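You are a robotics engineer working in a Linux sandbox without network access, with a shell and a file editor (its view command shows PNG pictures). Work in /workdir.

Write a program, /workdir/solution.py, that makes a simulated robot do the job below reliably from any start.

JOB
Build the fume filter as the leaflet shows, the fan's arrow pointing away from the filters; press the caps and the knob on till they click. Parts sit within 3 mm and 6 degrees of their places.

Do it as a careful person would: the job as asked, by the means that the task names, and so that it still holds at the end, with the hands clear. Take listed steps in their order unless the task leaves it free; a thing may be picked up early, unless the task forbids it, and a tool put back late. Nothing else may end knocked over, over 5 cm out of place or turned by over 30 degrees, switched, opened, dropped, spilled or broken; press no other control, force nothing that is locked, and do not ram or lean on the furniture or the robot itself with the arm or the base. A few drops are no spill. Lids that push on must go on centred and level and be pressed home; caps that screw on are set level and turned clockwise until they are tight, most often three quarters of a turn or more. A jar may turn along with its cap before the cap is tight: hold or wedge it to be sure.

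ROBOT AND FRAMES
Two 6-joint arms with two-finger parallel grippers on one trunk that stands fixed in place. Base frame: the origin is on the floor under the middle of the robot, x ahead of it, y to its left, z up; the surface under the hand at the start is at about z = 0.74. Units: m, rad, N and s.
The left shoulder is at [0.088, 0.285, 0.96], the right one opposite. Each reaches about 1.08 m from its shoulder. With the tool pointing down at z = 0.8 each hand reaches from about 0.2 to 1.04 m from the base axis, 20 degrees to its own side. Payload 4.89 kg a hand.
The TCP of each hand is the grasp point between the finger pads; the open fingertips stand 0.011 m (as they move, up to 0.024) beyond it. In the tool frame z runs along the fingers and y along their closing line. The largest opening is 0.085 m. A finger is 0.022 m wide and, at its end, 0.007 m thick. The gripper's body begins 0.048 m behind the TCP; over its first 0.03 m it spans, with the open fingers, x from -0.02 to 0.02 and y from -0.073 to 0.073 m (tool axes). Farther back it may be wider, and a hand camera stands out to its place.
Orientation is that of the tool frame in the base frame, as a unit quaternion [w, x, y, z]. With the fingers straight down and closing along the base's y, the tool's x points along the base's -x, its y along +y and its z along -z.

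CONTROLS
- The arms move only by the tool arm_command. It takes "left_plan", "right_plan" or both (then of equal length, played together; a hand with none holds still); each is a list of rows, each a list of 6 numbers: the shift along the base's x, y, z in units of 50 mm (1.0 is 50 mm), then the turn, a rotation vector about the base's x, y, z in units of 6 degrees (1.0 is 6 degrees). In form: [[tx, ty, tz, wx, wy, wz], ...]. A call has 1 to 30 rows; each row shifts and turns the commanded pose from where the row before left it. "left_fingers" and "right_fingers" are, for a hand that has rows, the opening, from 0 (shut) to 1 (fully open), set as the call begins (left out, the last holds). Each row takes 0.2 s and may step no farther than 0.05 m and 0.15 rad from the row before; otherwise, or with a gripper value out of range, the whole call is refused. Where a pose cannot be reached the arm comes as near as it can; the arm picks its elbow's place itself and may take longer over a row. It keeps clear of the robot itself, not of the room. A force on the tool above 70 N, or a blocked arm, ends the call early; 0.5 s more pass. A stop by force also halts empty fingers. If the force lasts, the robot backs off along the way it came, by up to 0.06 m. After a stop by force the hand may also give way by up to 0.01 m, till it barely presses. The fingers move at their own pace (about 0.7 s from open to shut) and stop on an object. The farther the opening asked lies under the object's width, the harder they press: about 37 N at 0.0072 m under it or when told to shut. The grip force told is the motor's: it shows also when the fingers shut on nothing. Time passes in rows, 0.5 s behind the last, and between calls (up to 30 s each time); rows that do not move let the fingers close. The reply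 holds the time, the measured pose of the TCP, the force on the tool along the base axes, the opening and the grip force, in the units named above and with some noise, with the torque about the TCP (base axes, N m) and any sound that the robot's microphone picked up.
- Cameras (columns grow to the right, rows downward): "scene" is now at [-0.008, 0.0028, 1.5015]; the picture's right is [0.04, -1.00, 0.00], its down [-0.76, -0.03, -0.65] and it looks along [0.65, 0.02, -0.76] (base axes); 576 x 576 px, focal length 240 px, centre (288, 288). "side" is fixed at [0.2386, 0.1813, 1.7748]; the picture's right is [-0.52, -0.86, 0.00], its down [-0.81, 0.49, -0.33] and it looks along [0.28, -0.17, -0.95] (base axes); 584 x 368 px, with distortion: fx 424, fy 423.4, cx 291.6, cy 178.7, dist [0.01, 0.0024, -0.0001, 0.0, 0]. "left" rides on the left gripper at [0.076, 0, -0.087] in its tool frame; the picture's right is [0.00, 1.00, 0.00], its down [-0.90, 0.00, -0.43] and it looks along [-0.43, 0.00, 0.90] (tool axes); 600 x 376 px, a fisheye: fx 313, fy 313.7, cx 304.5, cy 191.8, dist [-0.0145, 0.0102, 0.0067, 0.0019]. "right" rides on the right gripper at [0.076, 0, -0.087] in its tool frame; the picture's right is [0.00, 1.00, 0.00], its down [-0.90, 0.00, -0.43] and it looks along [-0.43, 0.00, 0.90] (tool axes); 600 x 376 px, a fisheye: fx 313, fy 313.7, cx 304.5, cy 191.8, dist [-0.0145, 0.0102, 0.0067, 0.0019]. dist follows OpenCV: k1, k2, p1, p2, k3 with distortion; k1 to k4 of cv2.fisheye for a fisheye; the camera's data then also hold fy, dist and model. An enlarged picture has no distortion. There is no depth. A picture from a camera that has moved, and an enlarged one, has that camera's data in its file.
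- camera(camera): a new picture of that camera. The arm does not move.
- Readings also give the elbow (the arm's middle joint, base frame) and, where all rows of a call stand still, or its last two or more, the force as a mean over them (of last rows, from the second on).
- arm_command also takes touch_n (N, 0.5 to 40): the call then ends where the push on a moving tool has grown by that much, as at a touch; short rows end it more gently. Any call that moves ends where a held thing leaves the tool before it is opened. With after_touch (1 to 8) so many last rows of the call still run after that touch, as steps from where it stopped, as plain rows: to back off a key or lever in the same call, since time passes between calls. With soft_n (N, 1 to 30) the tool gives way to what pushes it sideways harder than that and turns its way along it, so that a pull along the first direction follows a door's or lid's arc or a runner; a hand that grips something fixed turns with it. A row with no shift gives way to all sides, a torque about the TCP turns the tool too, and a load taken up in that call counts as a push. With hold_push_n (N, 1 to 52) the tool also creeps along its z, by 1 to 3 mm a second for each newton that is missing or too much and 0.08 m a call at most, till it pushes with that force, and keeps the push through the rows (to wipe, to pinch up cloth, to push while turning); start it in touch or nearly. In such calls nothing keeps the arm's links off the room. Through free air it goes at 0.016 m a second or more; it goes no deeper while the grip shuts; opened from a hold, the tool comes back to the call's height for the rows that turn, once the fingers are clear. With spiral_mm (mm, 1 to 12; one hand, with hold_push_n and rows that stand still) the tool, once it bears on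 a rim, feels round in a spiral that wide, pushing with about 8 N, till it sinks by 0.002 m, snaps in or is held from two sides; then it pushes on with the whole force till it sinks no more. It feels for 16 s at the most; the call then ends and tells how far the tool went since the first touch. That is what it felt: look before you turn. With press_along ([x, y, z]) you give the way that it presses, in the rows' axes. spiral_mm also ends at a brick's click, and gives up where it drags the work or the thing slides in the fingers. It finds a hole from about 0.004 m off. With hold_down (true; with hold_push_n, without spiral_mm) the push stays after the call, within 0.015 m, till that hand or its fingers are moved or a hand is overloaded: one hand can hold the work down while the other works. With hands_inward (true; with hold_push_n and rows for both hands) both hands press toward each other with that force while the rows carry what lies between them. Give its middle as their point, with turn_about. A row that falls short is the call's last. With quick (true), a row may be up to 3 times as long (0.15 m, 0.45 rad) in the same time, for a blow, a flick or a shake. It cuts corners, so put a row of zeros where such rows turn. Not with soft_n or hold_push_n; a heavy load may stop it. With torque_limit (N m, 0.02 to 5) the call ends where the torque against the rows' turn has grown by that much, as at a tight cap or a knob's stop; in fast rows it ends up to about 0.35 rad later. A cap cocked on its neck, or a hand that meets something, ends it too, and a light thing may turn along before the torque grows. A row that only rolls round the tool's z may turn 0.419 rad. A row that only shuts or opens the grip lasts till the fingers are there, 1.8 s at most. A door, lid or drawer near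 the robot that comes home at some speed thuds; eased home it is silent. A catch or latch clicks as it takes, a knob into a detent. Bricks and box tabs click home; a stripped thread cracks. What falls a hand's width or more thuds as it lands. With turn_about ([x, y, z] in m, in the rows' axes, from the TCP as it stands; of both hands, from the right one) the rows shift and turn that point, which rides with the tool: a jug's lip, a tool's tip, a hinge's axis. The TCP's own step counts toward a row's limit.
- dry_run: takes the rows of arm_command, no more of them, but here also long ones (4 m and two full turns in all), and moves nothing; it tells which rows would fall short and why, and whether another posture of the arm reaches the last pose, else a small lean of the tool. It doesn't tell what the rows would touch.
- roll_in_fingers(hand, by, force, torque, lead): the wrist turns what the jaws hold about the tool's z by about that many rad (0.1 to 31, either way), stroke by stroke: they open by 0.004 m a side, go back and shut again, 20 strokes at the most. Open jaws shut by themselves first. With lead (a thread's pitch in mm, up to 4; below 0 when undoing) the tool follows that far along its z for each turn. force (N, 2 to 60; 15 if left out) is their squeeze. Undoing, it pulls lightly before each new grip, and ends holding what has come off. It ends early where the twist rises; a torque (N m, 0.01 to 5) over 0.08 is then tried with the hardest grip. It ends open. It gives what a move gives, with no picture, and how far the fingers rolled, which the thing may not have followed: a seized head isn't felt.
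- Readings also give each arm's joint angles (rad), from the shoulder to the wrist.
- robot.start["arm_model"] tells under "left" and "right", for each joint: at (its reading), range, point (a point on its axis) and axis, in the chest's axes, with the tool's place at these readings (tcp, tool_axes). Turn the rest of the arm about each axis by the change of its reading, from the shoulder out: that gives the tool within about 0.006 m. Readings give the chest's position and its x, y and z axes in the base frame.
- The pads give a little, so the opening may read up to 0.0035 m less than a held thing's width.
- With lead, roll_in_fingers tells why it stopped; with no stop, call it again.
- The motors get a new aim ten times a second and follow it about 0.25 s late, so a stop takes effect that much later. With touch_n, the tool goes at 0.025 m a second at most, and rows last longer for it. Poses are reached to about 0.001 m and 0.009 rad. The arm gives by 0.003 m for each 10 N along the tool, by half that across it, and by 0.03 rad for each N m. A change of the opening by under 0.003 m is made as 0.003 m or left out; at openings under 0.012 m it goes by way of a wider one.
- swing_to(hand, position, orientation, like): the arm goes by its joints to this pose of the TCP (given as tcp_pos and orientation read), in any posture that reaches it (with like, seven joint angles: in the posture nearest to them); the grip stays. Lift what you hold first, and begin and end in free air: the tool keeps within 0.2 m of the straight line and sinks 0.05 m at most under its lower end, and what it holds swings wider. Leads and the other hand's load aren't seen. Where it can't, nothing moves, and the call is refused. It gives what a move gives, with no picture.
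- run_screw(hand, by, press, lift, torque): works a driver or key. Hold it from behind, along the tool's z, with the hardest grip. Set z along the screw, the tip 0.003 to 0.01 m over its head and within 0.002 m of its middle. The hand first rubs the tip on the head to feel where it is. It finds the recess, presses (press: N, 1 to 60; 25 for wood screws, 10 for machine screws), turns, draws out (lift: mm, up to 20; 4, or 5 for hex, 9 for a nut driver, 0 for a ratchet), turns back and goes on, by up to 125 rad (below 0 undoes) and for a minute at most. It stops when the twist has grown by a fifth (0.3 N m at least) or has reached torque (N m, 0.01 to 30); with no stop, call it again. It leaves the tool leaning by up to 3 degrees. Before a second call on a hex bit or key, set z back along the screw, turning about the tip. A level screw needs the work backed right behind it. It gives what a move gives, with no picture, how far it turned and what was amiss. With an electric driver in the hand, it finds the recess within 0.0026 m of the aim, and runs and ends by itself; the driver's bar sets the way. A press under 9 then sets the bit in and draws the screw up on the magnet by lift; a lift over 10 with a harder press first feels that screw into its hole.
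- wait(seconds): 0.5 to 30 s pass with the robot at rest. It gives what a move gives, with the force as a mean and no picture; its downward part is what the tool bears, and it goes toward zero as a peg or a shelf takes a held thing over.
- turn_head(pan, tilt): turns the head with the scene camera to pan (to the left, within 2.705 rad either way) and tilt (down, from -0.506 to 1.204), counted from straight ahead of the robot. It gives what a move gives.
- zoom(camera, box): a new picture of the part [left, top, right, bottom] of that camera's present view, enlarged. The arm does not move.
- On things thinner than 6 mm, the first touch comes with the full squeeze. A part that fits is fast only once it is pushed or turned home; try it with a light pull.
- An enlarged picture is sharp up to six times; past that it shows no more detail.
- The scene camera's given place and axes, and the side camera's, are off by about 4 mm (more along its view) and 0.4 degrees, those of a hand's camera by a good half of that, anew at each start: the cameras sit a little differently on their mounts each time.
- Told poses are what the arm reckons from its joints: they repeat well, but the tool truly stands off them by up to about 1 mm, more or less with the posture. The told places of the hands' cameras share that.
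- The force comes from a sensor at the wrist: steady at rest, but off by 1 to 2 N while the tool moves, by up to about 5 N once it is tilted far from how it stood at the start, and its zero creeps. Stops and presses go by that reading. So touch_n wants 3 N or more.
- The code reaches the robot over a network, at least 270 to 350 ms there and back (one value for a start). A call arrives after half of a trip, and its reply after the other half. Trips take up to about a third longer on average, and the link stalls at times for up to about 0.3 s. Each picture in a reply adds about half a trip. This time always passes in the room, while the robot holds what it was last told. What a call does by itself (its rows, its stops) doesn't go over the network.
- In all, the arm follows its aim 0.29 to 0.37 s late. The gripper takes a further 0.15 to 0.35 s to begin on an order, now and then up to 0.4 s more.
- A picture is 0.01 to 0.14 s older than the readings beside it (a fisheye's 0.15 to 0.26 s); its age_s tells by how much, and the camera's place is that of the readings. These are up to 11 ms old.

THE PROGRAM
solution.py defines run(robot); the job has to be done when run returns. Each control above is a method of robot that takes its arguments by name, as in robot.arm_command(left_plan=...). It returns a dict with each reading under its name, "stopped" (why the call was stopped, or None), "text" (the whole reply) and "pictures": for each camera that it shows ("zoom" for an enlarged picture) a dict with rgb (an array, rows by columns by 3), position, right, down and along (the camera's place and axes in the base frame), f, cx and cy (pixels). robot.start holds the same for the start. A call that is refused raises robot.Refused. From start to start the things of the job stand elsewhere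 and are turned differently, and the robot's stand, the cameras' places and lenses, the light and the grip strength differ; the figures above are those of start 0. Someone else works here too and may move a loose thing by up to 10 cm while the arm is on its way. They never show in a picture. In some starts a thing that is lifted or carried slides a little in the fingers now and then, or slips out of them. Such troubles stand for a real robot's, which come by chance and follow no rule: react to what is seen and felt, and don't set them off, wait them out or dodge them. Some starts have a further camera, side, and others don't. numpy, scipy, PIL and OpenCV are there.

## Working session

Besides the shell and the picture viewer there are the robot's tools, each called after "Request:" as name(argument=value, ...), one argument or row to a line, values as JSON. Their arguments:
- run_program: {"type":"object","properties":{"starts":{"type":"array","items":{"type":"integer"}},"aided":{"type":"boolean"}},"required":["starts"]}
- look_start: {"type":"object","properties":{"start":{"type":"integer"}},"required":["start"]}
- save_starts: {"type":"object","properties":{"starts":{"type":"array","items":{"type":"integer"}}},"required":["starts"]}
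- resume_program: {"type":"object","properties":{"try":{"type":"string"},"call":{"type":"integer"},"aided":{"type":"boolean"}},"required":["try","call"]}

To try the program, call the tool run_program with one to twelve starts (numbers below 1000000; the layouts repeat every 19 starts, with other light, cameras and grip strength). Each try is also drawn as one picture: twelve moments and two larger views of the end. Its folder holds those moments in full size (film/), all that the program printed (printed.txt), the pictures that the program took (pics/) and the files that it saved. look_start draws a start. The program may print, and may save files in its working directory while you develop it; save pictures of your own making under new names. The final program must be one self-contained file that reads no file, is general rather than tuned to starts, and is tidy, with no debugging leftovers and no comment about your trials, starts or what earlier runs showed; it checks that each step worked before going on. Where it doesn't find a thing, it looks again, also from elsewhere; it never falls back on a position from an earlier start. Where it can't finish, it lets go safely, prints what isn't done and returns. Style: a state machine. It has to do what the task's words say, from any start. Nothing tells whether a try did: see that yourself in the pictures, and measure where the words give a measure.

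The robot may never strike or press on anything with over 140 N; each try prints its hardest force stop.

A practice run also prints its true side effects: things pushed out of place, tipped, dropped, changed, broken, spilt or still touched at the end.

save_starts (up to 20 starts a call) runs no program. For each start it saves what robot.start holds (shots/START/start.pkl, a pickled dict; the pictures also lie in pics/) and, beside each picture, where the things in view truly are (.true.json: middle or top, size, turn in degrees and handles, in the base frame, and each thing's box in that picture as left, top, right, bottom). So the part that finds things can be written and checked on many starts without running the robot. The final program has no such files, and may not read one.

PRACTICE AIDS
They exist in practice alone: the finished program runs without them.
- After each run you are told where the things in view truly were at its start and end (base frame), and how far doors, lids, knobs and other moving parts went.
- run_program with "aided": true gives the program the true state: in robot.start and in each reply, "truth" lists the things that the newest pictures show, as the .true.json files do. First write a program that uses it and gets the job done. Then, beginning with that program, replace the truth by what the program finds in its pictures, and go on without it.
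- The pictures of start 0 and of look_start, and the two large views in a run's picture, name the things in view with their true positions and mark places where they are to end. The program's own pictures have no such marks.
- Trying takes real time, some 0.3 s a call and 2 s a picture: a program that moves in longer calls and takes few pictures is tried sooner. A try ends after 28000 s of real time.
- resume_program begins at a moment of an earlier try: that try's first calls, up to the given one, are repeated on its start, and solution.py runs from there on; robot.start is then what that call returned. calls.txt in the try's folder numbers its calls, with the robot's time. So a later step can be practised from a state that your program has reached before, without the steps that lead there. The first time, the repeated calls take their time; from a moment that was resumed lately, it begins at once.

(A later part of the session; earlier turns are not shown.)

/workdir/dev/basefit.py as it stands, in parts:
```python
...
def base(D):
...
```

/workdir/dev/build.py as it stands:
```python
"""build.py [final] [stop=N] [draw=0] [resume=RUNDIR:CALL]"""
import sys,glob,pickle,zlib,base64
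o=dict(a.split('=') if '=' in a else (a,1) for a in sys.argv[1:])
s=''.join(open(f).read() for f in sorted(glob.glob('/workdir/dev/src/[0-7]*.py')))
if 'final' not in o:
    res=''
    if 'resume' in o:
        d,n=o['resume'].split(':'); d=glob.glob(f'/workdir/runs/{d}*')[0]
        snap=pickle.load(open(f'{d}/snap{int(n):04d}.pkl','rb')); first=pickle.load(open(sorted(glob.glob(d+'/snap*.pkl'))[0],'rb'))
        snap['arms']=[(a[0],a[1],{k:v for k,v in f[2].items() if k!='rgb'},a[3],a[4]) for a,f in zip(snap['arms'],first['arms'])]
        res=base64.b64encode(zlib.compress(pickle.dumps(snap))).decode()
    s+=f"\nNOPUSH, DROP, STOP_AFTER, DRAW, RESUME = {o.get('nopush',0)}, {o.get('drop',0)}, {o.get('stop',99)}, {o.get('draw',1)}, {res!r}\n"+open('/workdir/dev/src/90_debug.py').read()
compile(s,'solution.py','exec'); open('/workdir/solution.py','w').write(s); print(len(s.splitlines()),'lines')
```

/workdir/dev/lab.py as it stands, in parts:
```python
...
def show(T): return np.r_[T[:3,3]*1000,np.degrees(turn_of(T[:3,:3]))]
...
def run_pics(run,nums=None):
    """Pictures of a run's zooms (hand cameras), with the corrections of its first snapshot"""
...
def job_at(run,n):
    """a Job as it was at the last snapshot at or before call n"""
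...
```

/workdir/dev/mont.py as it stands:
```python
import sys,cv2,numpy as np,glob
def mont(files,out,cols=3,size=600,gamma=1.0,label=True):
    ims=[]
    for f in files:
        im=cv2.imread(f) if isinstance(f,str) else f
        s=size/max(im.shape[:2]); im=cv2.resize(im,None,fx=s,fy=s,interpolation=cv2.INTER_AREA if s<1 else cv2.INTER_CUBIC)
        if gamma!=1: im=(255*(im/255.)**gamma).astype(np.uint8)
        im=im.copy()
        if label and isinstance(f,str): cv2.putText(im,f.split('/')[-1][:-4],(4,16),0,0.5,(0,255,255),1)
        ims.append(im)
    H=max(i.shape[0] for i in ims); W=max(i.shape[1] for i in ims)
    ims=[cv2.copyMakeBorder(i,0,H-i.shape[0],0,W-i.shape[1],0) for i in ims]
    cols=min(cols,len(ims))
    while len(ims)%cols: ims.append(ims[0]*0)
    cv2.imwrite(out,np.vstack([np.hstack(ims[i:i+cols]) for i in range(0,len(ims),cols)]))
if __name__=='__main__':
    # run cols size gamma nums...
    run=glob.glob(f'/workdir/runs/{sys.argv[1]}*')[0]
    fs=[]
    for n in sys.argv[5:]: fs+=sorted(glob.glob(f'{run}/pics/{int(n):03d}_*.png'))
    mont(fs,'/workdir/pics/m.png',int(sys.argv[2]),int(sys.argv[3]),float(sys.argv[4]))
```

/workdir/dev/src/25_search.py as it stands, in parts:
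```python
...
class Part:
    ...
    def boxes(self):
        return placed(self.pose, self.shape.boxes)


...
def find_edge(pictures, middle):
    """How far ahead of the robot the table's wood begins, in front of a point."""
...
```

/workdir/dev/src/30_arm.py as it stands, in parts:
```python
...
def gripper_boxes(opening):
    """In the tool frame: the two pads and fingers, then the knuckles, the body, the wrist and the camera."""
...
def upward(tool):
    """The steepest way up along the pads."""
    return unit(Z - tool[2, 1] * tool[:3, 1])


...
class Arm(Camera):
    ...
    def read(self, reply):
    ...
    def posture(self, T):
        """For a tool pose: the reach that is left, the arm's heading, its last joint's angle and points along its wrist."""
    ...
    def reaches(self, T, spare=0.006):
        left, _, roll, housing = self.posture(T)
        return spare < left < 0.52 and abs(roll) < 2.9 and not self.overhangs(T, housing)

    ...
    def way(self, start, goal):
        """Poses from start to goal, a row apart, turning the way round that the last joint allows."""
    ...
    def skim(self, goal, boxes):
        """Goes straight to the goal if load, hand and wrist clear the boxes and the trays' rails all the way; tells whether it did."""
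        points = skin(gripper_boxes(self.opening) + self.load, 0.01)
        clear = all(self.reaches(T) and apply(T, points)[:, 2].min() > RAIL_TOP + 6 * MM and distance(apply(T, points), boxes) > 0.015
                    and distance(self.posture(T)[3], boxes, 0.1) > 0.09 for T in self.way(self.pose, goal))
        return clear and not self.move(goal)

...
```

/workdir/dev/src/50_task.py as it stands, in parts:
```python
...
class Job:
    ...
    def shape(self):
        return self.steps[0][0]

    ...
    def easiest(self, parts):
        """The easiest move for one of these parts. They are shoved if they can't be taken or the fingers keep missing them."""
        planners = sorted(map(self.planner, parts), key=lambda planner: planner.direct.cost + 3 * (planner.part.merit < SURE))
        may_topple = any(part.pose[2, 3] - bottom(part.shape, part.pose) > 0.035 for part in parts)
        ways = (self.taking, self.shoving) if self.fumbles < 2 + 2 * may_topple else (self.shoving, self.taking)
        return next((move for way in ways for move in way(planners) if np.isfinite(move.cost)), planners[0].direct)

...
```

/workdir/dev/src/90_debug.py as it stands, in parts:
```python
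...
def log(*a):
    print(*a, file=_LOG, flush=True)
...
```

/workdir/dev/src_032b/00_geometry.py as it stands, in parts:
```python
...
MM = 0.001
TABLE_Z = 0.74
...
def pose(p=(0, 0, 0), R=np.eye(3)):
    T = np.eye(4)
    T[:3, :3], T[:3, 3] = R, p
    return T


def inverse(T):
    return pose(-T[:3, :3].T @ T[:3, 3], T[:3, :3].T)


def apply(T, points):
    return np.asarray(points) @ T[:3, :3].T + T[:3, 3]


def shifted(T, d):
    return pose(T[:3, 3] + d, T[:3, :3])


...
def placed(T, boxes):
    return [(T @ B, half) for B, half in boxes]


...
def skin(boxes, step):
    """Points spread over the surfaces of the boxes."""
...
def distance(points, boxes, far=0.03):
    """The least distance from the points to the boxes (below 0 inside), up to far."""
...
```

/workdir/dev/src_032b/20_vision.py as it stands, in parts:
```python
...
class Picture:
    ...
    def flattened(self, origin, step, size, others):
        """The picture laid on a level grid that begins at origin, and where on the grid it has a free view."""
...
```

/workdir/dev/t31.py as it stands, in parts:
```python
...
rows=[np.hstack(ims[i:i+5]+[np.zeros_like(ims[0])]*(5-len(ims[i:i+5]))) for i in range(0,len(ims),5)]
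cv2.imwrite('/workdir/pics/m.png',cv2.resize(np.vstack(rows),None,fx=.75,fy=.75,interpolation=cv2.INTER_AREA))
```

```bash
cd /workdir/dev; grep -l "set_down \[1[4-8]" ../runs/0[23]*/log.txt | tail -22 | tr '\n' ' '; cat > t33.py <<'EOF'
from lab import *
import re,time
for f in sorted(glob.glob('/workdir/runs/032_start*/log.txt'))+sorted(glob.glob('/workdir/runs/022_start*/log.txt')):
    name=f.split('/')[-2]; L=open(f).read().split('\n')
    for i,l in enumerate(L):
        m=re.match(r'approach \[(1[4-8]) \w+\] #(\d+).*final False.* at \[(.*)\]',l)
        if not m: continue
        n=int(m.group(2)); job=job_at(name,n); P=job.loose
        at=np.array(m.group(3).split(),float)
        part=min([p for p in P if p.shape is job.shape],key=lambda p:np.linalg.norm(p.pose[:3,3]*1000-at[:3]),default=None)
        if part is None: continue
        pics,_=run_pics(name,range(1,48)); Q=[pics[k] for k in sorted(pics)]; job.edge=find_edge(Q[5:8]+Q[13:19],job.base[:3,3])
        mv=job.easiest([part]); 
        if mv.final or not mv.grasp.width or np.isinf(mv.cost): print(name,n,'final/shove',mv.cost); continue
        arm=mv.arm; job.loose.remove(part); tool=mv.start@mv.grasp.tool; held=inverse(tool)@mv.start
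        arm.pose=shifted(tool,0.04*upward(tool)); arm.opening=mv.grasp.width; arm.load=placed(held,part.shape.boxes); arm.move=lambda g:False
        over=shifted(mv.goal,0.04*Z)@inverse(held); t=time.time(); ok=arm.skim(over,job.boxes()); t=time.time()-t
        pts=skin(gripper_boxes(arm.opening)+arm.load,.01); W=arm.way(arm.pose,over)
        print(name,n,part.shape.name,'cost %.1f'%mv.cost,show(mv.start).round()[:3],'->',show(mv.goal).round()[:3],ok,f'{t:.2f}s',len(W),'reach',all(arm.reaches(T) for T in W),'z %.0f'%(min(apply(T,pts)[:,2].min() for T in W)*1000-740),'gap %.0f'%(1000*min(distance(apply(T,pts),job.boxes()) for T in W)),'housing %.0f'%(1000*min(distance(arm.posture(T)[3],job.boxes(),.2) for T in W)))
EOF
./py t33.py
```

```text
../runs/020_start187/log.txt ../runs/020_start188/log.txt ../runs/020_start189/log.txt ../runs/022_start193/log.txt ../runs/022_start194/log.txt ../runs/022_start195/log.txt ../runs/022_start196/log.txt ../runs/022_start199/log.txt ../runs/023_start206/log.txt ../runs/023_start207/log.txt ../runs/023_start208/log.txt ../runs/023_start213/log.txt ../runs/032_start218/log.txt ../runs/032_start225/log.txt ../runs/032_start226/log.txt ../runs/032_start227/log.txt 032_start218 656 cap cost 16.0 [495.  73. 747.] -> [465. -72. 748.] True 0.01s 13 reach True z 31 gap 27 housing 200
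032_start218 671 cap cost 8.0 [465. -72. 748.] -> [465. -72. 747.] True 0.01s 13 reach True z 31 gap 30 housing 197
032_start218 721 knob cost 8.5 [682.  80. 751.] -> [465. -73. 748.] False 0.00s 15 reach True z 32 gap -9 housing 200
032_start218 740 knob cost 8.3 [465. -73. 751.] -> [465. -73. 748.] True 0.01s 14 reach True z 32 gap 30 housing 200
032_start225 564 cap cost 19.2 [543. 164. 747.] -> [509.  37. 748.] True 0.02s 14 reach True z 33 gap 28 housing 200
032_start225 579 cap cost 11.2 [509.  36. 748.] -> [509.  37. 748.] True 0.02s 9 reach True z 40 gap 26 housing 200
032_start225 593 cap cost 9.3 [509.  37. 748.] -> [509.  37. 747.] True 0.01s 16 reach True z 32 gap 30 housing 192
032_start226 518 final/shove 0.0015343076754968466
032_start226 565 cap cost 11.5 [617. 236. 757.] -> [566. -12. 748.] False 0.01s 11 reach True z 40 gap -5 housing 200
032_start226 579 cap cost 8.4 [545. 118. 748.] -> [566. -12. 747.] True 0.02s 18 reach True z 32 gap 29 housing 200
032_start227 599 cap cost 17.9 [625. 522. 748.] -> [622.  98. 748.] False 0.01s 10 reach True z 39 gap 14 housing 200
032_start227 613 cap cost 8.1 [623.  97. 748.] -> [622.  98. 747.] True 0.02s 13 reach True z 31 gap 20 housing 187
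032_start227 629 cap cost 8.3 [582.  56. 748.] -> [622.  98. 747.] True 0.01s 18 reach True z 32 gap 30 housing 200
022_start193 699 cap cost 16.1 [805. 234. 756.] -> [636.  44. 748.] False 0.01s 18 reach True z 34 gap 2 housing 197
022_start193 714 cap cost 8.1 [636.  44. 748.] -> [636.  44. 747.] True 0.01s 14 reach True z 32 gap 30 housing 200
022_start194 531 final/shove 9.892760379198572
022_start194 567 knob cost 17.9 [669. 178. 751.] -> [531.  27. 751.] False 0.01s 28 reach True z 37 gap -3 housing 200
022_start194 583 knob cost 8.2 [531.  27. 751.] -> [531.  27. 748.] True 0.01s 14 reach True z 32 gap 30 housing 200
022_start195 487 cap cost 8.0 [647. 200. 757.] -> [566. -26. 747.] True 0.02s 15 reach True z 34 gap 24 housing 200
022_start195 511 cap cost 8.3 [570. -28. 748.] -> [566. -26. 747.] True 0.02s 18 reach True z 32 gap 30 housing 200
022_start195 528 cap cost 11.8 [572.  31. 748.] -> [566. -26. 748.] True 0.02s 9 reach True z 40 gap 26 housing 200
022_start195 542 cap cost 8.7 [566. -26. 748.] -> [566. -26. 747.] True 0.02s 21 reach True z 32 gap 30 housing 187
022_start196 534 cap cost 11.3 [893.  85. 757.] -> [ 656. -133.  748.] False 0.00s 8 reach True z 40 gap -2 housing 200
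022_start196 551 cap cost 8.0 [ 656. -133.  748.] -> [ 656. -133.  747.] True 0.01s 14 reach True z 32 gap 30 housing 200
022_start199 512 cap cost 16.0 [497.  73. 747.] -> [464. -71. 748.] True 0.01s 13 reach True z 31 gap 26 housing 200
022_start199 527 cap cost 8.0 [464. -71. 748.] -> [464. -71. 747.] True 0.01s 13 reach True z 31 gap 30 housing 198
022_start199 563 knob cost 12.5 [683.  79. 751.] -> [465. -72. 751.] False 0.00s 6 reach True z 40 gap -9 housing 200
022_start199 580 knob cost 8.3 [465. -73. 751.] -> [465. -72. 748.] True 0.01s 14 reach True z 32 gap 30 housing 200
```

```bash
cd /workdir/dev; cat > t34.py <<'EOF'
from lab import *
pics,snap=run_pics('032_start226',[604,606,608,624,626,628])
job=job_at('032_start226',604)
T=[t for t in job.trays if t[0][1,3]<0][0][0]
c=T[:3,3]; rows=[]
for h in (9,15,21,27,33):
    acc=[]
    for k,p in pics.items():
        rgb,free=p.flattened(np.array([c[0]-.18,c[1]-.16,TABLE_Z+h*MM]),.001,(360,320),[])
        rgb[~free]=0; acc.append(rgb)
    im=np.max(acc,0)[...,::-1].clip(0,255).astype(np.uint8).copy(); cv2.putText(im,str(h),(4,30),0,1,(0,0,255),2); rows.append(im)
rows.append(rows[0]*0)
cv2.imwrite('/workdir/pics/m.png',cv2.resize(np.vstack([np.hstack(rows[:3]),np.hstack(rows[3:])]),None,fx=1.3,fy=1.3))
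EOF
./py t34.py
```

```text
(no output)
```

View /workdir/pics/m.png

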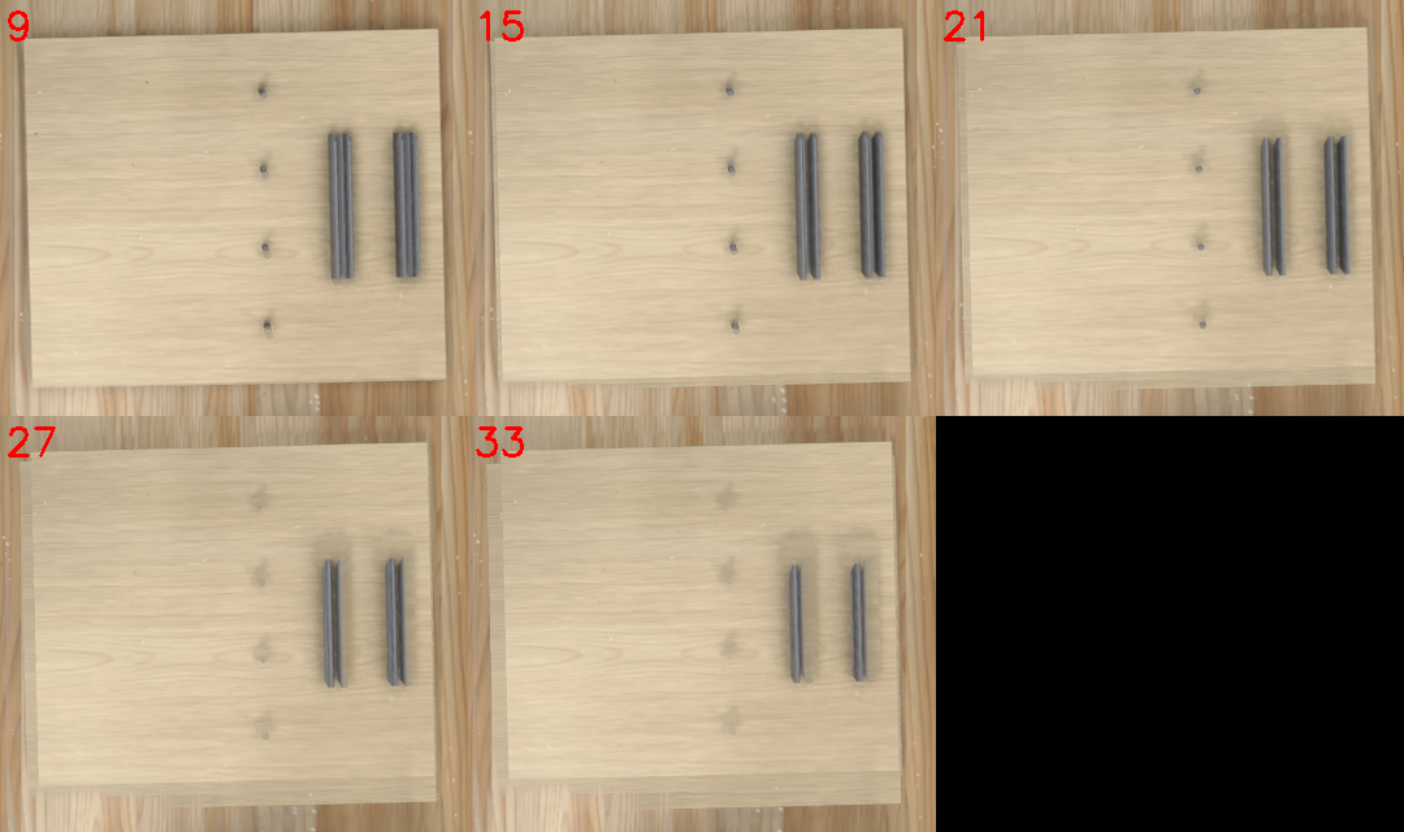

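```bash
cd /workdir; python3 dev/build.py draw=0
```

```text
2242 lines
```

Request:
run_program(
  starts=[229,231,232,233,234,235,237,239,242,244,245,246],
)

```text
start 229: the program ran to its end; ended at 1324 s after 563 calls; force stops 0; side effects: none; picture: runs/033_start229/film.png
truly, at the start (base frame, m): filter base middle [0.736, 0.079, 0.794], turned -4.0 degrees; slotted post middle [0.729, -0.124, 0.79], turned -99.0 degrees; slotted post middle [0.729, -0.184, 0.79], turned -92.0 degrees; slotted post middle [0.729, -0.244, 0.79], turned -85.0 degrees; slotted post middle [0.729, -0.304, 0.79], turned -78.0 degrees; side window middle [0.787, -0.214, 0.789], turned 0.0 degrees; end grille middle [0.657, 0.29, 0.789], turned -91.0 degrees; side window middle [0.837, -0.214, 0.789], turned 0.0 degrees; end grille middle [0.794, 0.484, 0.789], turned -91.0 degrees; dust screen middle [0.657, 0.35, 0.789], turned -91.0 degrees; pleated filter middle [0.831, 0.437, 0.789], turned -91.0 degrees; carbon cassette middle [0.659, 0.49, 0.789], turned -91.0 degrees; carbon cassette middle [0.792, 0.319, 0.789], turned -91.0 degrees; filter fan middle [0.658, 0.42, 0.789], turned 89.0 degrees; filter lid middle [0.602, -0.324, 0.763], turned 98.0 degrees; rod cap middle [0.728, 0.458, 0.756], turned 33.0 degrees
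truly, at the end (base frame, m): filter base middle [0.736, 0.079, 0.794], turned -4.0 degrees; slotted post middle [0.841, 0.144, 0.793], turned -94.0 degrees; slotted post middle [0.642, 0.158, 0.793], turned -94.0 degrees; slotted post middle [0.834, 0.044, 0.793], turned -94.0 degrees; slotted post middle [0.635, 0.058, 0.793], turned -96.0 degrees; side window middle [0.742, 0.151, 0.792], turned -94.0 degrees; end grille middle [0.838, 0.093, 0.792], turned 176.0 degrees; side window middle [0.735, 0.051, 0.792], turned -94.0 degrees; end grille middle [0.639, 0.108, 0.792], turned 176.0 degrees; dust screen middle [0.666, 0.106, 0.792], turned 176.0 degrees; pleated filter middle [0.698, 0.103, 0.792], turned 176.0 degrees; carbon cassette middle [0.765, 0.099, 0.792], turned 176.0 degrees; carbon cassette middle [0.733, 0.101, 0.792], turned 176.0 degrees; filter fan middle [0.802, 0.097, 0.792], turned -4.0 degrees; filter lid middle [0.738, 0.101, 0.848], turned 176.0 degrees; rod cap middle [0.834, 0.044, 0.847], turned 2.0 degrees
The fume filter is built.
end t=1324 calls=563 pics=141 cpu=110

start 231: the program ran to its end; ended at 1380 s after 573 calls; force stops 0; side effects: none; picture: runs/033_start231/film.png
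truly, at the start (base frame, m): filter base middle [0.806, 0.039, 0.794], turned -82.0 degrees; slotted post middle [0.786, -0.168, 0.79], turned -95.0 degrees; slotted post middle [0.79, -0.228, 0.79], turned -88.0 degrees; slotted post middle [0.794, -0.288, 0.79], turned -81.0 degrees; slotted post middle [0.798, -0.348, 0.79], turned -74.0 degrees; side window middle [0.85, -0.254, 0.789], turned 4.0 degrees; end grille middle [0.71, 0.225, 0.789], turned -90.0 degrees; side window middle [0.9, -0.251, 0.789], turned 4.0 degrees; end grille middle [0.845, 0.42, 0.789], turned -90.0 degrees; dust screen middle [0.71, 0.285, 0.789], turned -90.0 degrees; pleated filter middle [0.845, 0.34, 0.789], turned -90.0 degrees; carbon cassette middle [0.71, 0.425, 0.789], turned -90.0 degrees; carbon cassette middle [0.845, 0.255, 0.789], turned -90.0 degrees; filter fan middle [0.71, 0.355, 0.789], turned 90.0 degrees; filter lid middle [0.682, -0.265, 0.763], turned -86.0 degrees; rod cap middle [0.767, 0.316, 0.756], turned -25.0 degrees
truly, at the end (base frame, m): filter base middle [0.806, 0.039, 0.794], turned -83.0 degrees; slotted post middle [0.864, 0.148, 0.793], turned -83.0 degrees; slotted post middle [0.89, -0.051, 0.793], turned -82.0 degrees; slotted post middle [0.791, -0.063, 0.793], turned -83.0 degrees; slotted post middle [0.765, 0.135, 0.793], turned -83.0 degrees; side window middle [0.877, 0.049, 0.792], turned -173.0 degrees; end grille middle [0.841, -0.057, 0.792], turned -83.0 degrees; side window middle [0.778, 0.035, 0.792], turned 7.0 degrees; end grille middle [0.815, 0.142, 0.792], turned -82.0 degrees; dust screen middle [0.818, 0.113, 0.792], turned -83.0 degrees; pleated filter middle [0.823, 0.081, 0.792], turned -83.0 degrees; carbon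 cassette middle [0.827, 0.047, 0.792], turned -83.0 degrees; carbon cassette middle [0.831, 0.014, 0.792], turned -82.0 degrees; filter fan middle [0.836, -0.021, 0.792], turned -83.0 degrees; filter lid middle [0.828, 0.042, 0.848], turned 97.0 degrees; rod cap middle [0.864, 0.148, 0.847], turned -30.0 degrees
The fume filter is built.
end t=1380 calls=573 pics=142 cpu=115

start 232: the program ran to its end; ended at 1435 s after 594 calls; force stops 0; side effects: none; picture: runs/033_start232/film.png
truly, at the start (base frame, m): filter base middle [0.697, 0.026, 0.794], turned -86.0 degrees; slotted post middle [0.634, -0.188, 0.79], turned -100.0 degrees; slotted post middle [0.633, -0.248, 0.79], turned -93.0 degrees; slotted post middle [0.632, -0.308, 0.79], turned -86.0 degrees; slotted post middle [0.63, -0.368, 0.79], turned -79.0 degrees; side window middle [0.69, -0.279, 0.789], turned -1.0 degrees; end grille middle [0.56, 0.225, 0.789], turned -90.0 degrees; side window middle [0.74, -0.28, 0.789], turned -1.0 degrees; end grille middle [0.695, 0.42, 0.789], turned -90.0 degrees; dust screen middle [0.56, 0.285, 0.789], turned -90.0 degrees; pleated filter middle [0.667, 0.384, 0.789], turned 86.0 degrees; carbon cassette middle [0.56, 0.425, 0.789], turned -90.0 degrees; carbon cassette middle [0.695, 0.255, 0.789], turned -90.0 degrees; filter fan middle [0.56, 0.355, 0.789], turned 90.0 degrees; filter lid middle [0.522, -0.276, 0.763], turned -91.0 degrees; rod cap middle [0.658, 0.346, 0.756], turned 94.0 degrees
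truly, at the end (base frame, m): filter base middle [0.697, 0.026, 0.794], turned -86.0 degrees; slotted post middle [0.676, -0.075, 0.793], turned -89.0 degrees; slotted post middle [0.776, -0.069, 0.793], turned -86.0 degrees; slotted post middle [0.762, 0.131, 0.793], turned -86.0 degrees; slotted post middle [0.663, 0.124, 0.793], turned -86.0 degrees; side window middle [0.67, 0.024, 0.792], turned 4.0 degrees; end grille middle [0.726, -0.072, 0.792], turned -86.0 degrees; side window middle [0.769, 0.031, 0.792], turned 4.0 degrees; end grille middle [0.713, 0.127, 0.792], turned -86.0 degrees; dust screen middle [0.714, 0.099, 0.792], turned -86.0 degrees; pleated filter middle [0.716, 0.067, 0.792], turned 94.0 degrees; carbon cassette middle [0.721, 0.0, 0.792], turned -86.0 degrees; carbon cassette middle [0.719, 0.032, 0.792], turned -86.0 degrees; filter fan middle [0.723, -0.036, 0.792], turned -86.0 degrees; filter lid middle [0.719, 0.027, 0.848], turned -86.0 degrees; rod cap middle [0.762, 0.131, 0.847], turned 60.0 degrees
The fume filter is built.
end t=1435 calls=594 pics=145 cpu=116

start 233: the program ran to its end; ended at 1461 s after 613 calls; force stops 0; side effects: none; picture: runs/033_start233/film.png
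truly, at the start (base frame, m): filter base middle [0.753, -0.003, 0.794], turned -171.0 degrees; slotted post middle [0.747, -0.228, 0.79], turned -98.0 degrees; slotted post middle [0.747, -0.288, 0.79], turned -91.0 degrees; slotted post middle [0.748, -0.348, 0.79], turned -84.0 degrees; slotted post middle [0.748, -0.408, 0.79], turned -77.0 degrees; side window middle [0.805, -0.317, 0.789], turned 1.0 degrees; end grille middle [0.66, 0.175, 0.789], turned -90.0 degrees; side window middle [0.855, -0.317, 0.789], turned 1.0 degrees; end grille middle [0.795, 0.37, 0.789], turned -90.0 degrees; dust screen middle [0.66, 0.235, 0.789], turned -90.0 degrees; pleated filter middle [0.874, 0.305, 0.788], turned 71.0 degrees; carbon cassette middle [0.66, 0.375, 0.789], turned -90.0 degrees; carbon cassette middle [0.795, 0.205, 0.789], turned -90.0 degrees; filter fan middle [0.66, 0.305, 0.789], turned 90.0 degrees; filter lid middle [0.638, -0.375, 0.763], turned -90.0 degrees; rod cap middle [0.728, 0.378, 0.756], turned 51.0 degrees
truly, at the end (base frame, m): filter base middle [0.753, -0.002, 0.794], turned -171.0 degrees; slotted post middle [0.666, -0.089, 0.793], turned -81.0 degrees; slotted post middle [0.863, -0.057, 0.793], turned -80.0 degrees; slotted post middle [0.848, 0.041, 0.793], turned -82.0 degrees; slotted post middle [0.65, 0.01, 0.793], turned -81.0 degrees; side window middle [0.765, -0.073, 0.792], turned 99.0 degrees; end grille middle [0.855, -0.008, 0.792], turned -171.0 degrees; side window middle [0.748, 0.026, 0.792], turned 99.0 degrees; end grille middle [0.658, -0.039, 0.792], turned -171.0 degrees; dust screen middle [0.827, -0.012, 0.792], turned -171.0 degrees; pleated filter middle [0.795, -0.017, 0.792], turned 9.0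 degrees; carbon cassette middle [0.729, -0.028, 0.792], turned -171.0 degrees; carbon cassette middle [0.761, -0.023, 0.792], turned -171.0 degrees; filter fan middle [0.693, -0.034, 0.792], turned -171.0 degrees; filter lid middle [0.757, -0.024, 0.848], turned 9.0 degrees; rod cap middle [0.666, -0.089, 0.847], turned -1.0 degrees
The fume filter is built.
end t=1461 calls=613 pics=161 cpu=127

start 234: the program ran to its end; ended at 1419 s after 571 calls; force stops 0; side effects: none; picture: runs/033_start234/film.png
truly, at the start (base frame, m): filter base middle [0.824, -0.132, 0.794], turned -94.0 degrees; slotted post middle [0.783, -0.34, 0.79], turned -96.0 degrees; slotted post middle [0.786, -0.4, 0.79], turned -89.0 degrees; slotted post middle [0.789, -0.459, 0.79], turned -82.0 degrees; slotted post middle [0.792, -0.519, 0.79], turned -75.0 degrees; side window middle [0.846, -0.427, 0.789], turned 3.0 degrees; end grille middle [0.724, 0.081, 0.789], turned -89.0 degrees; side window middle [0.896, -0.424, 0.789], turned 3.0 degrees; end grille middle [0.856, 0.278, 0.789], turned -89.0 degrees; dust screen middle [0.723, 0.141, 0.789], turned -89.0 degrees; pleated filter middle [0.857, 0.198, 0.789], turned -89.0 degrees; carbon cassette middle [0.721, 0.281, 0.789], turned -89.0 degrees; carbon cassette middle [0.858, 0.113, 0.789], turned -89.0 degrees; filter fan middle [0.722, 0.211, 0.789], turned 91.0 degrees; filter lid middle [0.678, -0.435, 0.763], turned -87.0 degrees; rod cap middle [0.89, 0.308, 0.756], turned -158.0 degrees
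truly, at the end (base frame, m): filter base middle [0.824, -0.132, 0.794], turned -95.0 degrees; slotted post middle [0.904, -0.038, 0.793], turned -95.0 degrees; slotted post middle [0.888, -0.237, 0.793], turned -95.0 degrees; slotted post middle [0.805, -0.03, 0.793], turned -94.0 degrees; slotted post middle [0.789, -0.23, 0.793], turned -95.0 degrees; side window middle [0.896, -0.138, 0.792], turned 175.0 degrees; end grille middle [0.838, -0.234, 0.792], turned -94.0 degrees; side window middle [0.797, -0.13, 0.792], turned 175.0 degrees; end grille middle [0.854, -0.035, 0.792], turned -94.0 degrees; dust screen middle [0.852, -0.063, 0.792], turned -94.0 degrees; pleated filter middle [0.849, -0.094, 0.792], turned -94.0 degrees; carbon cassette middle [0.846, -0.13, 0.792], turned -95.0 degrees; carbon cassette middle [0.843, -0.161, 0.792], turned -95.0 degrees; filter fan middle [0.841, -0.197, 0.792], turned -94.0 degrees; filter lid middle [0.847, -0.133, 0.848], turned 85.0 degrees; rod cap middle [0.904, -0.038, 0.847], turned 137.0 degrees
The fume filter is built.
end t=1419 calls=571 pics=141 cpu=102

start 235: the program ran to its end; ended at 1444 s after 589 calls; force stops 0; side effects: none; picture: runs/033_start235/film.png
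truly, at the start (base frame, m): filter base middle [0.812, -0.023, 0.794], turned -88.0 degrees; slotted post middle [0.809, -0.225, 0.79], turned -104.0 degrees; slotted post middle [0.804, -0.285, 0.79], turned -97.0 degrees; slotted post middle [0.8, -0.345, 0.79], turned -90.0 degrees; slotted post middle [0.795, -0.404, 0.79], turned -83.0 degrees; side window middle [0.86, -0.319, 0.789], turned -5.0 degrees; end grille middle [0.703, 0.181, 0.789], turned -93.0 degrees; side window middle [0.91, -0.324, 0.789], turned -5.0 degrees; end grille middle [0.847, 0.369, 0.789], turned -93.0 degrees; dust screen middle [0.706, 0.24, 0.789], turned -93.0 degrees; pleated filter middle [0.97, 0.349, 0.751], turned 85.0 degrees; carbon cassette middle [0.713, 0.38, 0.789], turned -93.0 degrees; carbon cassette middle [0.839, 0.204, 0.789], turned -93.0 degrees; filter fan middle [0.709, 0.31, 0.789], turned 87.0 degrees; filter lid middle [0.692, -0.306, 0.763], turned -95.0 degrees; rod cap middle [0.712, 0.346, 0.756], turned 102.0 degrees
truly, at the end (base frame, m): filter base middle [0.812, -0.022, 0.794], turned -88.0 degrees; slotted post middle [0.78, 0.077, 0.793], turned -88.0 degrees; slotted post middle [0.88, 0.08, 0.793], turned -88.0 degrees; slotted post middle [0.887, -0.12, 0.793], turned -88.0 degrees; slotted post middle [0.787, -0.123, 0.793], turned -88.0 degrees; side window middle [0.883, -0.02, 0.792], turned 2.0 degrees; end grille middle [0.838, -0.122, 0.792], turned -88.0 degrees; side window middle [0.783, -0.023, 0.792], turned 2.0 degrees; end grille middle [0.83, 0.078, 0.792], turned -88.0 degrees; dust screen middle [0.831, 0.05, 0.792], turned -88.0 degrees; pleated filter middle [0.832, 0.018, 0.792], turned -88.0 degrees; carbon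 cassette middle [0.835, -0.049, 0.792], turned -88.0 degrees; carbon cassette middle [0.834, -0.017, 0.792], turned -88.0 degrees; filter fan middle [0.836, -0.085, 0.792], turned -88.0 degrees; filter lid middle [0.834, -0.022, 0.848], turned -88.0 degrees; rod cap middle [0.78, 0.077, 0.847], turned -1.0 degrees
The fume filter is built.
end t=1444 calls=589 pics=146 cpu=120

start 237: the program ran to its end; ended at 1658 s after 653 calls; force stops 0; side effects: none; picture: runs/033_start237/film.png
truly, at the start (base frame, m): filter base middle [0.632, -0.07, 0.794], turned -90.0 degrees; slotted post middle [0.64, -0.271, 0.79], turned -103.0 degrees; slotted post middle [0.636, -0.331, 0.79], turned -96.0 degrees; slotted post middle [0.633, -0.391, 0.79], turned -89.0 degrees; slotted post middle [0.629, -0.45, 0.79], turned -82.0 degrees; side window middle [0.692, -0.364, 0.789], turned -4.0 degrees; end grille middle [0.565, 0.138, 0.789], turned -91.0 degrees; side window middle [0.742, -0.367, 0.789], turned -4.0 degrees; end grille middle [0.705, 0.329, 0.789], turned -91.0 degrees; dust screen middle [0.567, 0.198, 0.789], turned -91.0 degrees; pleated filter middle [0.703, 0.249, 0.789], turned -91.0 degrees; carbon cassette middle [0.57, 0.338, 0.789], turned -91.0 degrees; carbon cassette middle [0.701, 0.164, 0.789], turned -91.0 degrees; filter fan middle [0.569, 0.268, 0.789], turned 89.0 degrees; filter lid middle [0.525, -0.354, 0.763], turned -94.0 degrees; rod cap middle [0.48, 0.345, 0.756], turned -91.0 degrees
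truly, at the end (base frame, m): filter base middle [0.632, -0.07, 0.794], turned -90.0 degrees; slotted post middle [0.704, 0.031, 0.793], turned -180.0 degrees; slotted post middle [0.704, -0.17, 0.793], turned -90.0 degrees; slotted post middle [0.604, -0.17, 0.793], turned -90.0 degrees; slotted post middle [0.604, 0.03, 0.793], turned 0.0 degrees; side window middle [0.705, -0.07, 0.792], turned -180.0 degrees; end grille middle [0.654, 0.03, 0.792], turned -90.0 degrees; side window middle [0.604, -0.071, 0.792], turned -180.0 degrees; end grille middle [0.654, -0.17, 0.792], turned -90.0 degrees; dust screen middle [0.653, 0.002, 0.792], turned -90.0 degrees; pleated filter middle [0.653, -0.03, 0.792], turned -90.0 degrees; carbon cassette middle [0.654, -0.065, 0.792], turned -90.0 degrees; carbon cassette middle [0.654, -0.097, 0.792], turned -90.0 degrees; filter fan middle [0.655, -0.134, 0.792], turned -90.0 degrees; filter lid middle [0.654, -0.07, 0.848], turned 90.0 degrees; rod cap middle [0.704, 0.03, 0.847], turned -121.0 degrees
The fume filter is built.
end t=1658 calls=653 pics=158 cpu=170

start 239: the program ran to its end; ended at 1351 s after 578 calls; force stops 0; side effects: none; picture: runs/033_start239/film.png
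truly, at the start (base frame, m): filter base middle [0.629, 0.027, 0.794], turned 85.0 degrees; slotted post middle [0.648, -0.181, 0.79], turned -100.0 degrees; slotted post middle [0.647, -0.241, 0.79], turned -93.0 degrees; slotted post middle [0.645, -0.301, 0.79], turned -86.0 degrees; slotted post middle [0.644, -0.361, 0.79], turned -79.0 degrees; side window middle [0.704, -0.273, 0.789], turned -1.0 degrees; end grille middle [0.56, 0.225, 0.789], turned -90.0 degrees; side window middle [0.754, -0.274, 0.789], turned -1.0 degrees; end grille middle [0.695, 0.42, 0.789], turned -90.0 degrees; dust screen middle [0.56, 0.285, 0.789], turned -90.0 degrees; pleated filter middle [0.759, 0.356, 0.789], turned -116.0 degrees; carbon cassette middle [0.56, 0.425, 0.789], turned -90.0 degrees; carbon cassette middle [0.695, 0.255, 0.789], turned -90.0 degrees; filter fan middle [0.56, 0.355, 0.789], turned 90.0 degrees; filter lid middle [0.536, -0.268, 0.763], turned -91.0 degrees; rod cap middle [0.483, 0.363, 0.756], turned 165.0 degrees
truly, at the end (base frame, m): filter base middle [0.629, 0.027, 0.794], turned 85.0 degrees; slotted post middle [0.549, -0.066, 0.793], turned -95.0 degrees; slotted post middle [0.649, -0.075, 0.793], turned -96.0 degrees; slotted post middle [0.666, 0.124, 0.793], turned -94.0 degrees; slotted post middle [0.566, 0.133, 0.793], turned -96.0 degrees; side window middle [0.658, 0.025, 0.792], turned -5.0 degrees; end grille middle [0.617, 0.129, 0.792], turned -95.0 degrees; side window middle [0.557, 0.033, 0.792], turned -5.0 degrees; end grille middle [0.599, -0.07, 0.792], turned -95.0 degrees; dust screen middle [0.601, -0.042, 0.792], turned -95.0 degrees; pleated filter middle [0.604, -0.01, 0.792], turned -95.0 degrees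; carbon cassette middle [0.609, 0.057, 0.792], turned -95.0 degrees; carbon cassette middle [0.606, 0.025, 0.792], turned -95.0 degrees; filter fan middle [0.613, 0.093, 0.792], turned 85.0 degrees; filter lid middle [0.608, 0.03, 0.848], turned -95.0 degrees; rod cap middle [0.666, 0.124, 0.847], turned -155.0 degrees
The fume filter is built.
end t=1351 calls=578 pics=142 cpu=118

start 242: the program ran to its end; ended at 1299 s after 554 calls; force stops 0; side effects: none; picture: runs/033_start242/film.png
truly, at the start (base frame, m): filter base middle [0.771, -0.072, 0.794], turned 97.0 degrees; slotted post middle [0.749, -0.287, 0.79], turned -104.0 degrees; slotted post middle [0.744, -0.347, 0.79], turned -97.0 degrees; slotted post middle [0.739, -0.407, 0.79], turned -90.0 degrees; slotted post middle [0.734, -0.467, 0.79], turned -83.0 degrees; side window middle [0.799, -0.382, 0.789], turned -5.0 degrees; end grille middle [0.66, 0.125, 0.789], turned -90.0 degrees; side window middle [0.849, -0.386, 0.789], turned -5.0 degrees; end grille middle [0.795, 0.32, 0.789], turned -90.0 degrees; dust screen middle [0.66, 0.185, 0.789], turned -90.0 degrees; pleated filter middle [0.795, 0.24, 0.789], turned -90.0 degrees; carbon cassette middle [0.66, 0.325, 0.789], turned -90.0 degrees; carbon cassette middle [0.795, 0.155, 0.789], turned -90.0 degrees; filter fan middle [0.66, 0.255, 0.789], turned 90.0 degrees; filter lid middle [0.631, -0.368, 0.763], turned -95.0 degrees; rod cap middle [0.727, 0.257, 0.756], turned -27.0 degrees
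truly, at the end (base frame, m): filter base middle [0.772, -0.072, 0.794], turned 97.0 degrees; slotted post middle [0.713, -0.18, 0.793], turned -83.0 degrees; slotted post middle [0.812, -0.167, 0.793], turned -83.0 degrees; slotted post middle [0.787, 0.031, 0.793], turned -81.0 degrees; slotted post middle [0.688, 0.019, 0.793], turned -85.0 degrees; side window middle [0.8, -0.069, 0.792], turned -173.0 degrees; end grille middle [0.763, -0.174, 0.792], turned -83.0 degrees; side window middle [0.7, -0.081, 0.792], turned -173.0 degrees; end grille middle [0.739, 0.024, 0.792], turned -83.0 degrees; dust screen middle [0.759, -0.146, 0.792], turned -83.0 degrees; pleated filter middle [0.755, -0.114, 0.792], turned -83.0 degrees; carbon cassette middle [0.751, -0.079, 0.792], turned -83.0 degrees; carbon cassette middle [0.747, -0.047, 0.792], turned -83.0 degrees; filter fan middle [0.742, -0.011, 0.792], turned 97.0 degrees; filter lid middle [0.751, -0.074, 0.848], turned 97.0 degrees; rod cap middle [0.787, 0.031, 0.847], turned -49.0 degrees
The fume filter is built.
end t=1299 calls=554 pics=139 cpu=105

start 244: the program ran to its end; ended at 1495 s after 614 calls; force stops 0; side effects: none; picture: runs/033_start244/film.png
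truly, at the start (base frame, m): filter base middle [0.7, 0.014, 0.794], turned 7.0 degrees; slotted post middle [0.687, -0.173, 0.79], turned -92.0 degrees; slotted post middle [0.694, -0.233, 0.79], turned -85.0 degrees; slotted post middle [0.701, -0.292, 0.79], turned -78.0 degrees; slotted post middle [0.708, -0.352, 0.79], turned -71.0 degrees; side window middle [0.755, -0.256, 0.789], turned 7.0 degrees; end grille middle [0.61, 0.225, 0.789], turned -90.0 degrees; side window middle [0.805, -0.25, 0.789], turned 7.0 degrees; end grille middle [0.745, 0.42, 0.789], turned -90.0 degrees; dust screen middle [0.61, 0.285, 0.789], turned -90.0 degrees; pleated filter middle [0.826, 0.36, 0.788], turned 59.0 degrees; carbon cassette middle [0.61, 0.425, 0.789], turned -90.0 degrees; carbon cassette middle [0.745, 0.255, 0.789], turned -90.0 degrees; filter fan middle [0.61, 0.355, 0.789], turned 90.0 degrees; filter lid middle [0.588, -0.275, 0.763], turned -83.0 degrees; rod cap middle [0.531, 0.346, 0.756], turned -134.0 degrees
truly, at the end (base frame, m): filter base middle [0.7, 0.013, 0.794], turned 7.0 degrees; slotted post middle [0.605, -0.027, 0.793], turned -82.0 degrees; slotted post middle [0.803, -0.002, 0.793], turned -83.0 degrees; slotted post middle [0.79, 0.098, 0.793], turned -82.0 degrees; slotted post middle [0.592, 0.072, 0.793], turned -83.0 degrees; side window middle [0.704, -0.014, 0.792], turned 97.0 degrees; end grille middle [0.797, 0.048, 0.792], turned -173.0 degrees; side window middle [0.691, 0.085, 0.792], turned 97.0 degrees; end grille middle [0.599, 0.022, 0.792], turned -173.0 degrees; dust screen middle [0.627, 0.026, 0.792], turned -173.0 degrees; pleated filter middle [0.658, 0.03, 0.792], turned 7.0 degrees; carbon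 cassette middle [0.725, 0.039, 0.792], turned -173.0 degrees; carbon cassette middle [0.693, 0.034, 0.792], turned -173.0 degrees; filter fan middle [0.761, 0.044, 0.792], turned 7.0 degrees; filter lid middle [0.698, 0.035, 0.848], turned 7.0 degrees; rod cap middle [0.605, -0.027, 0.847], turned 174.0 degrees
The fume filter is built.
end t=1494 calls=614 pics=149 cpu=127

start 245: the program ran to its end; ended at 1482 s after 615 calls; force stops 0; side effects: none; picture: runs/033_start245/film.png
truly, at the start (base frame, m): filter base middle [0.729, 0.047, 0.794], turned -21.0 degrees; slotted post middle [0.745, -0.161, 0.79], turned -100.0 degrees; slotted post middle [0.744, -0.221, 0.79], turned -93.0 degrees; slotted post middle [0.742, -0.281, 0.79], turned -86.0 degrees; slotted post middle [0.741, -0.341, 0.79], turned -79.0 degrees; side window middle [0.801, -0.252, 0.789], turned -1.0 degrees; end grille middle [0.66, 0.225, 0.789], turned -90.0 degrees; side window middle [0.851, -0.254, 0.789], turned -1.0 degrees; end grille middle [0.795, 0.42, 0.789], turned -90.0 degrees; dust screen middle [0.66, 0.285, 0.789], turned -90.0 degrees; pleated filter middle [0.922, 0.447, 0.751], turned -54.0 degrees; carbon cassette middle [0.66, 0.425, 0.789], turned -90.0 degrees; carbon cassette middle [0.795, 0.255, 0.789], turned -90.0 degrees; filter fan middle [0.66, 0.355, 0.789], turned 90.0 degrees; filter lid middle [0.619, -0.321, 0.763], turned -108.0 degrees; rod cap middle [0.57, 0.43, 0.756], turned -90.0 degrees
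truly, at the end (base frame, m): filter base middle [0.729, 0.046, 0.794], turned -21.0 degrees; slotted post middle [0.848, 0.077, 0.793], turned -110.0 degrees; slotted post middle [0.662, 0.15, 0.793], turned -21.0 degrees; slotted post middle [0.812, -0.016, 0.793], turned -111.0 degrees; slotted post middle [0.626, 0.056, 0.793], turned -22.0 degrees; side window middle [0.755, 0.114, 0.792], turned -111.0 degrees; end grille middle [0.83, 0.03, 0.792], turned -22.0 degrees; side window middle [0.719, 0.02, 0.792], turned -111.0 degrees; end grille middle [0.644, 0.103, 0.792], turned -22.0 degrees; dust screen middle [0.67, 0.092, 0.792], turned -22.0 degrees; pleated filter middle [0.7, 0.082, 0.792], turned -21.0 degrees; carbon cassette middle [0.763, 0.056, 0.792], turned -21.0 degrees; carbon cassette middle [0.733, 0.068, 0.792], turned -21.0 degrees; filter fan middle [0.796, 0.044, 0.792], turned -21.0 degrees; filter lid middle [0.736, 0.067, 0.848], turned 159.0 degrees; rod cap middle [0.848, 0.077, 0.847], turned -127.0 degrees
The fume filter is built.
end t=1482 calls=615 pics=148 cpu=144

start 246: the program ran to its end; ended at 1460 s after 588 calls; force stops 0; side effects: none; picture: runs/033_start246/film.png
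truly, at the start (base frame, m): filter base middle [0.791, 0.099, 0.794], turned -88.0 degrees; slotted post middle [0.81, -0.13, 0.79], turned -106.0 degrees; slotted post middle [0.803, -0.189, 0.79], turned -99.0 degrees; slotted post middle [0.796, -0.249, 0.79], turned -92.0 degrees; slotted post middle [0.788, -0.308, 0.79], turned -85.0 degrees; side window middle [0.857, -0.226, 0.789], turned -7.0 degrees; end grille middle [0.71, 0.275, 0.789], turned -90.0 degrees; side window middle [0.906, -0.232, 0.789], turned -7.0 degrees; end grille middle [0.845, 0.47, 0.789], turned -90.0 degrees; dust screen middle [0.71, 0.335, 0.789], turned -90.0 degrees; pleated filter middle [0.812, 0.418, 0.789], turned -62.0 degrees; carbon cassette middle [0.71, 0.475, 0.789], turned -90.0 degrees; carbon cassette middle [0.845, 0.305, 0.789], turned -90.0 degrees; filter fan middle [0.71, 0.405, 0.789], turned 90.0 degrees; filter lid middle [0.667, -0.265, 0.763], turned -112.0 degrees; rod cap middle [0.612, 0.505, 0.756], turned 12.0 degrees
truly, at the end (base frame, m): filter base middle [0.791, 0.099, 0.794], turned -88.0 degrees; slotted post middle [0.86, 0.201, 0.793], turned -88.0 degrees; slotted post middle [0.76, 0.198, 0.793], turned -89.0 degrees; slotted post middle [0.866, 0.001, 0.793], turned -88.0 degrees; slotted post middle [0.766, -0.002, 0.793], turned -88.0 degrees; side window middle [0.863, 0.1, 0.792], turned -178.0 degrees; end grille middle [0.816, -0.001, 0.792], turned -88.0 degrees; side window middle [0.763, 0.098, 0.792], turned 2.0 degrees; end grille middle [0.811, 0.199, 0.792], turned -88.0 degrees; dust screen middle [0.81, 0.171, 0.792], turned -88.0 degrees; pleated filter middle [0.811, 0.139, 0.792], turned -88.0 degrees;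 carbon cassette middle [0.814, 0.072, 0.792], turned -88.0 degrees; carbon cassette middle [0.813, 0.104, 0.792], turned -88.0 degrees; filter fan middle [0.814, 0.035, 0.792], turned -88.0 degrees; filter lid middle [0.812, 0.099, 0.848], turned -88.0 degrees; rod cap middle [0.76, 0.198, 0.847], turned 152.0 degrees
The fume filter is built.
end t=1460 calls=588 pics=146 cpu=113
```

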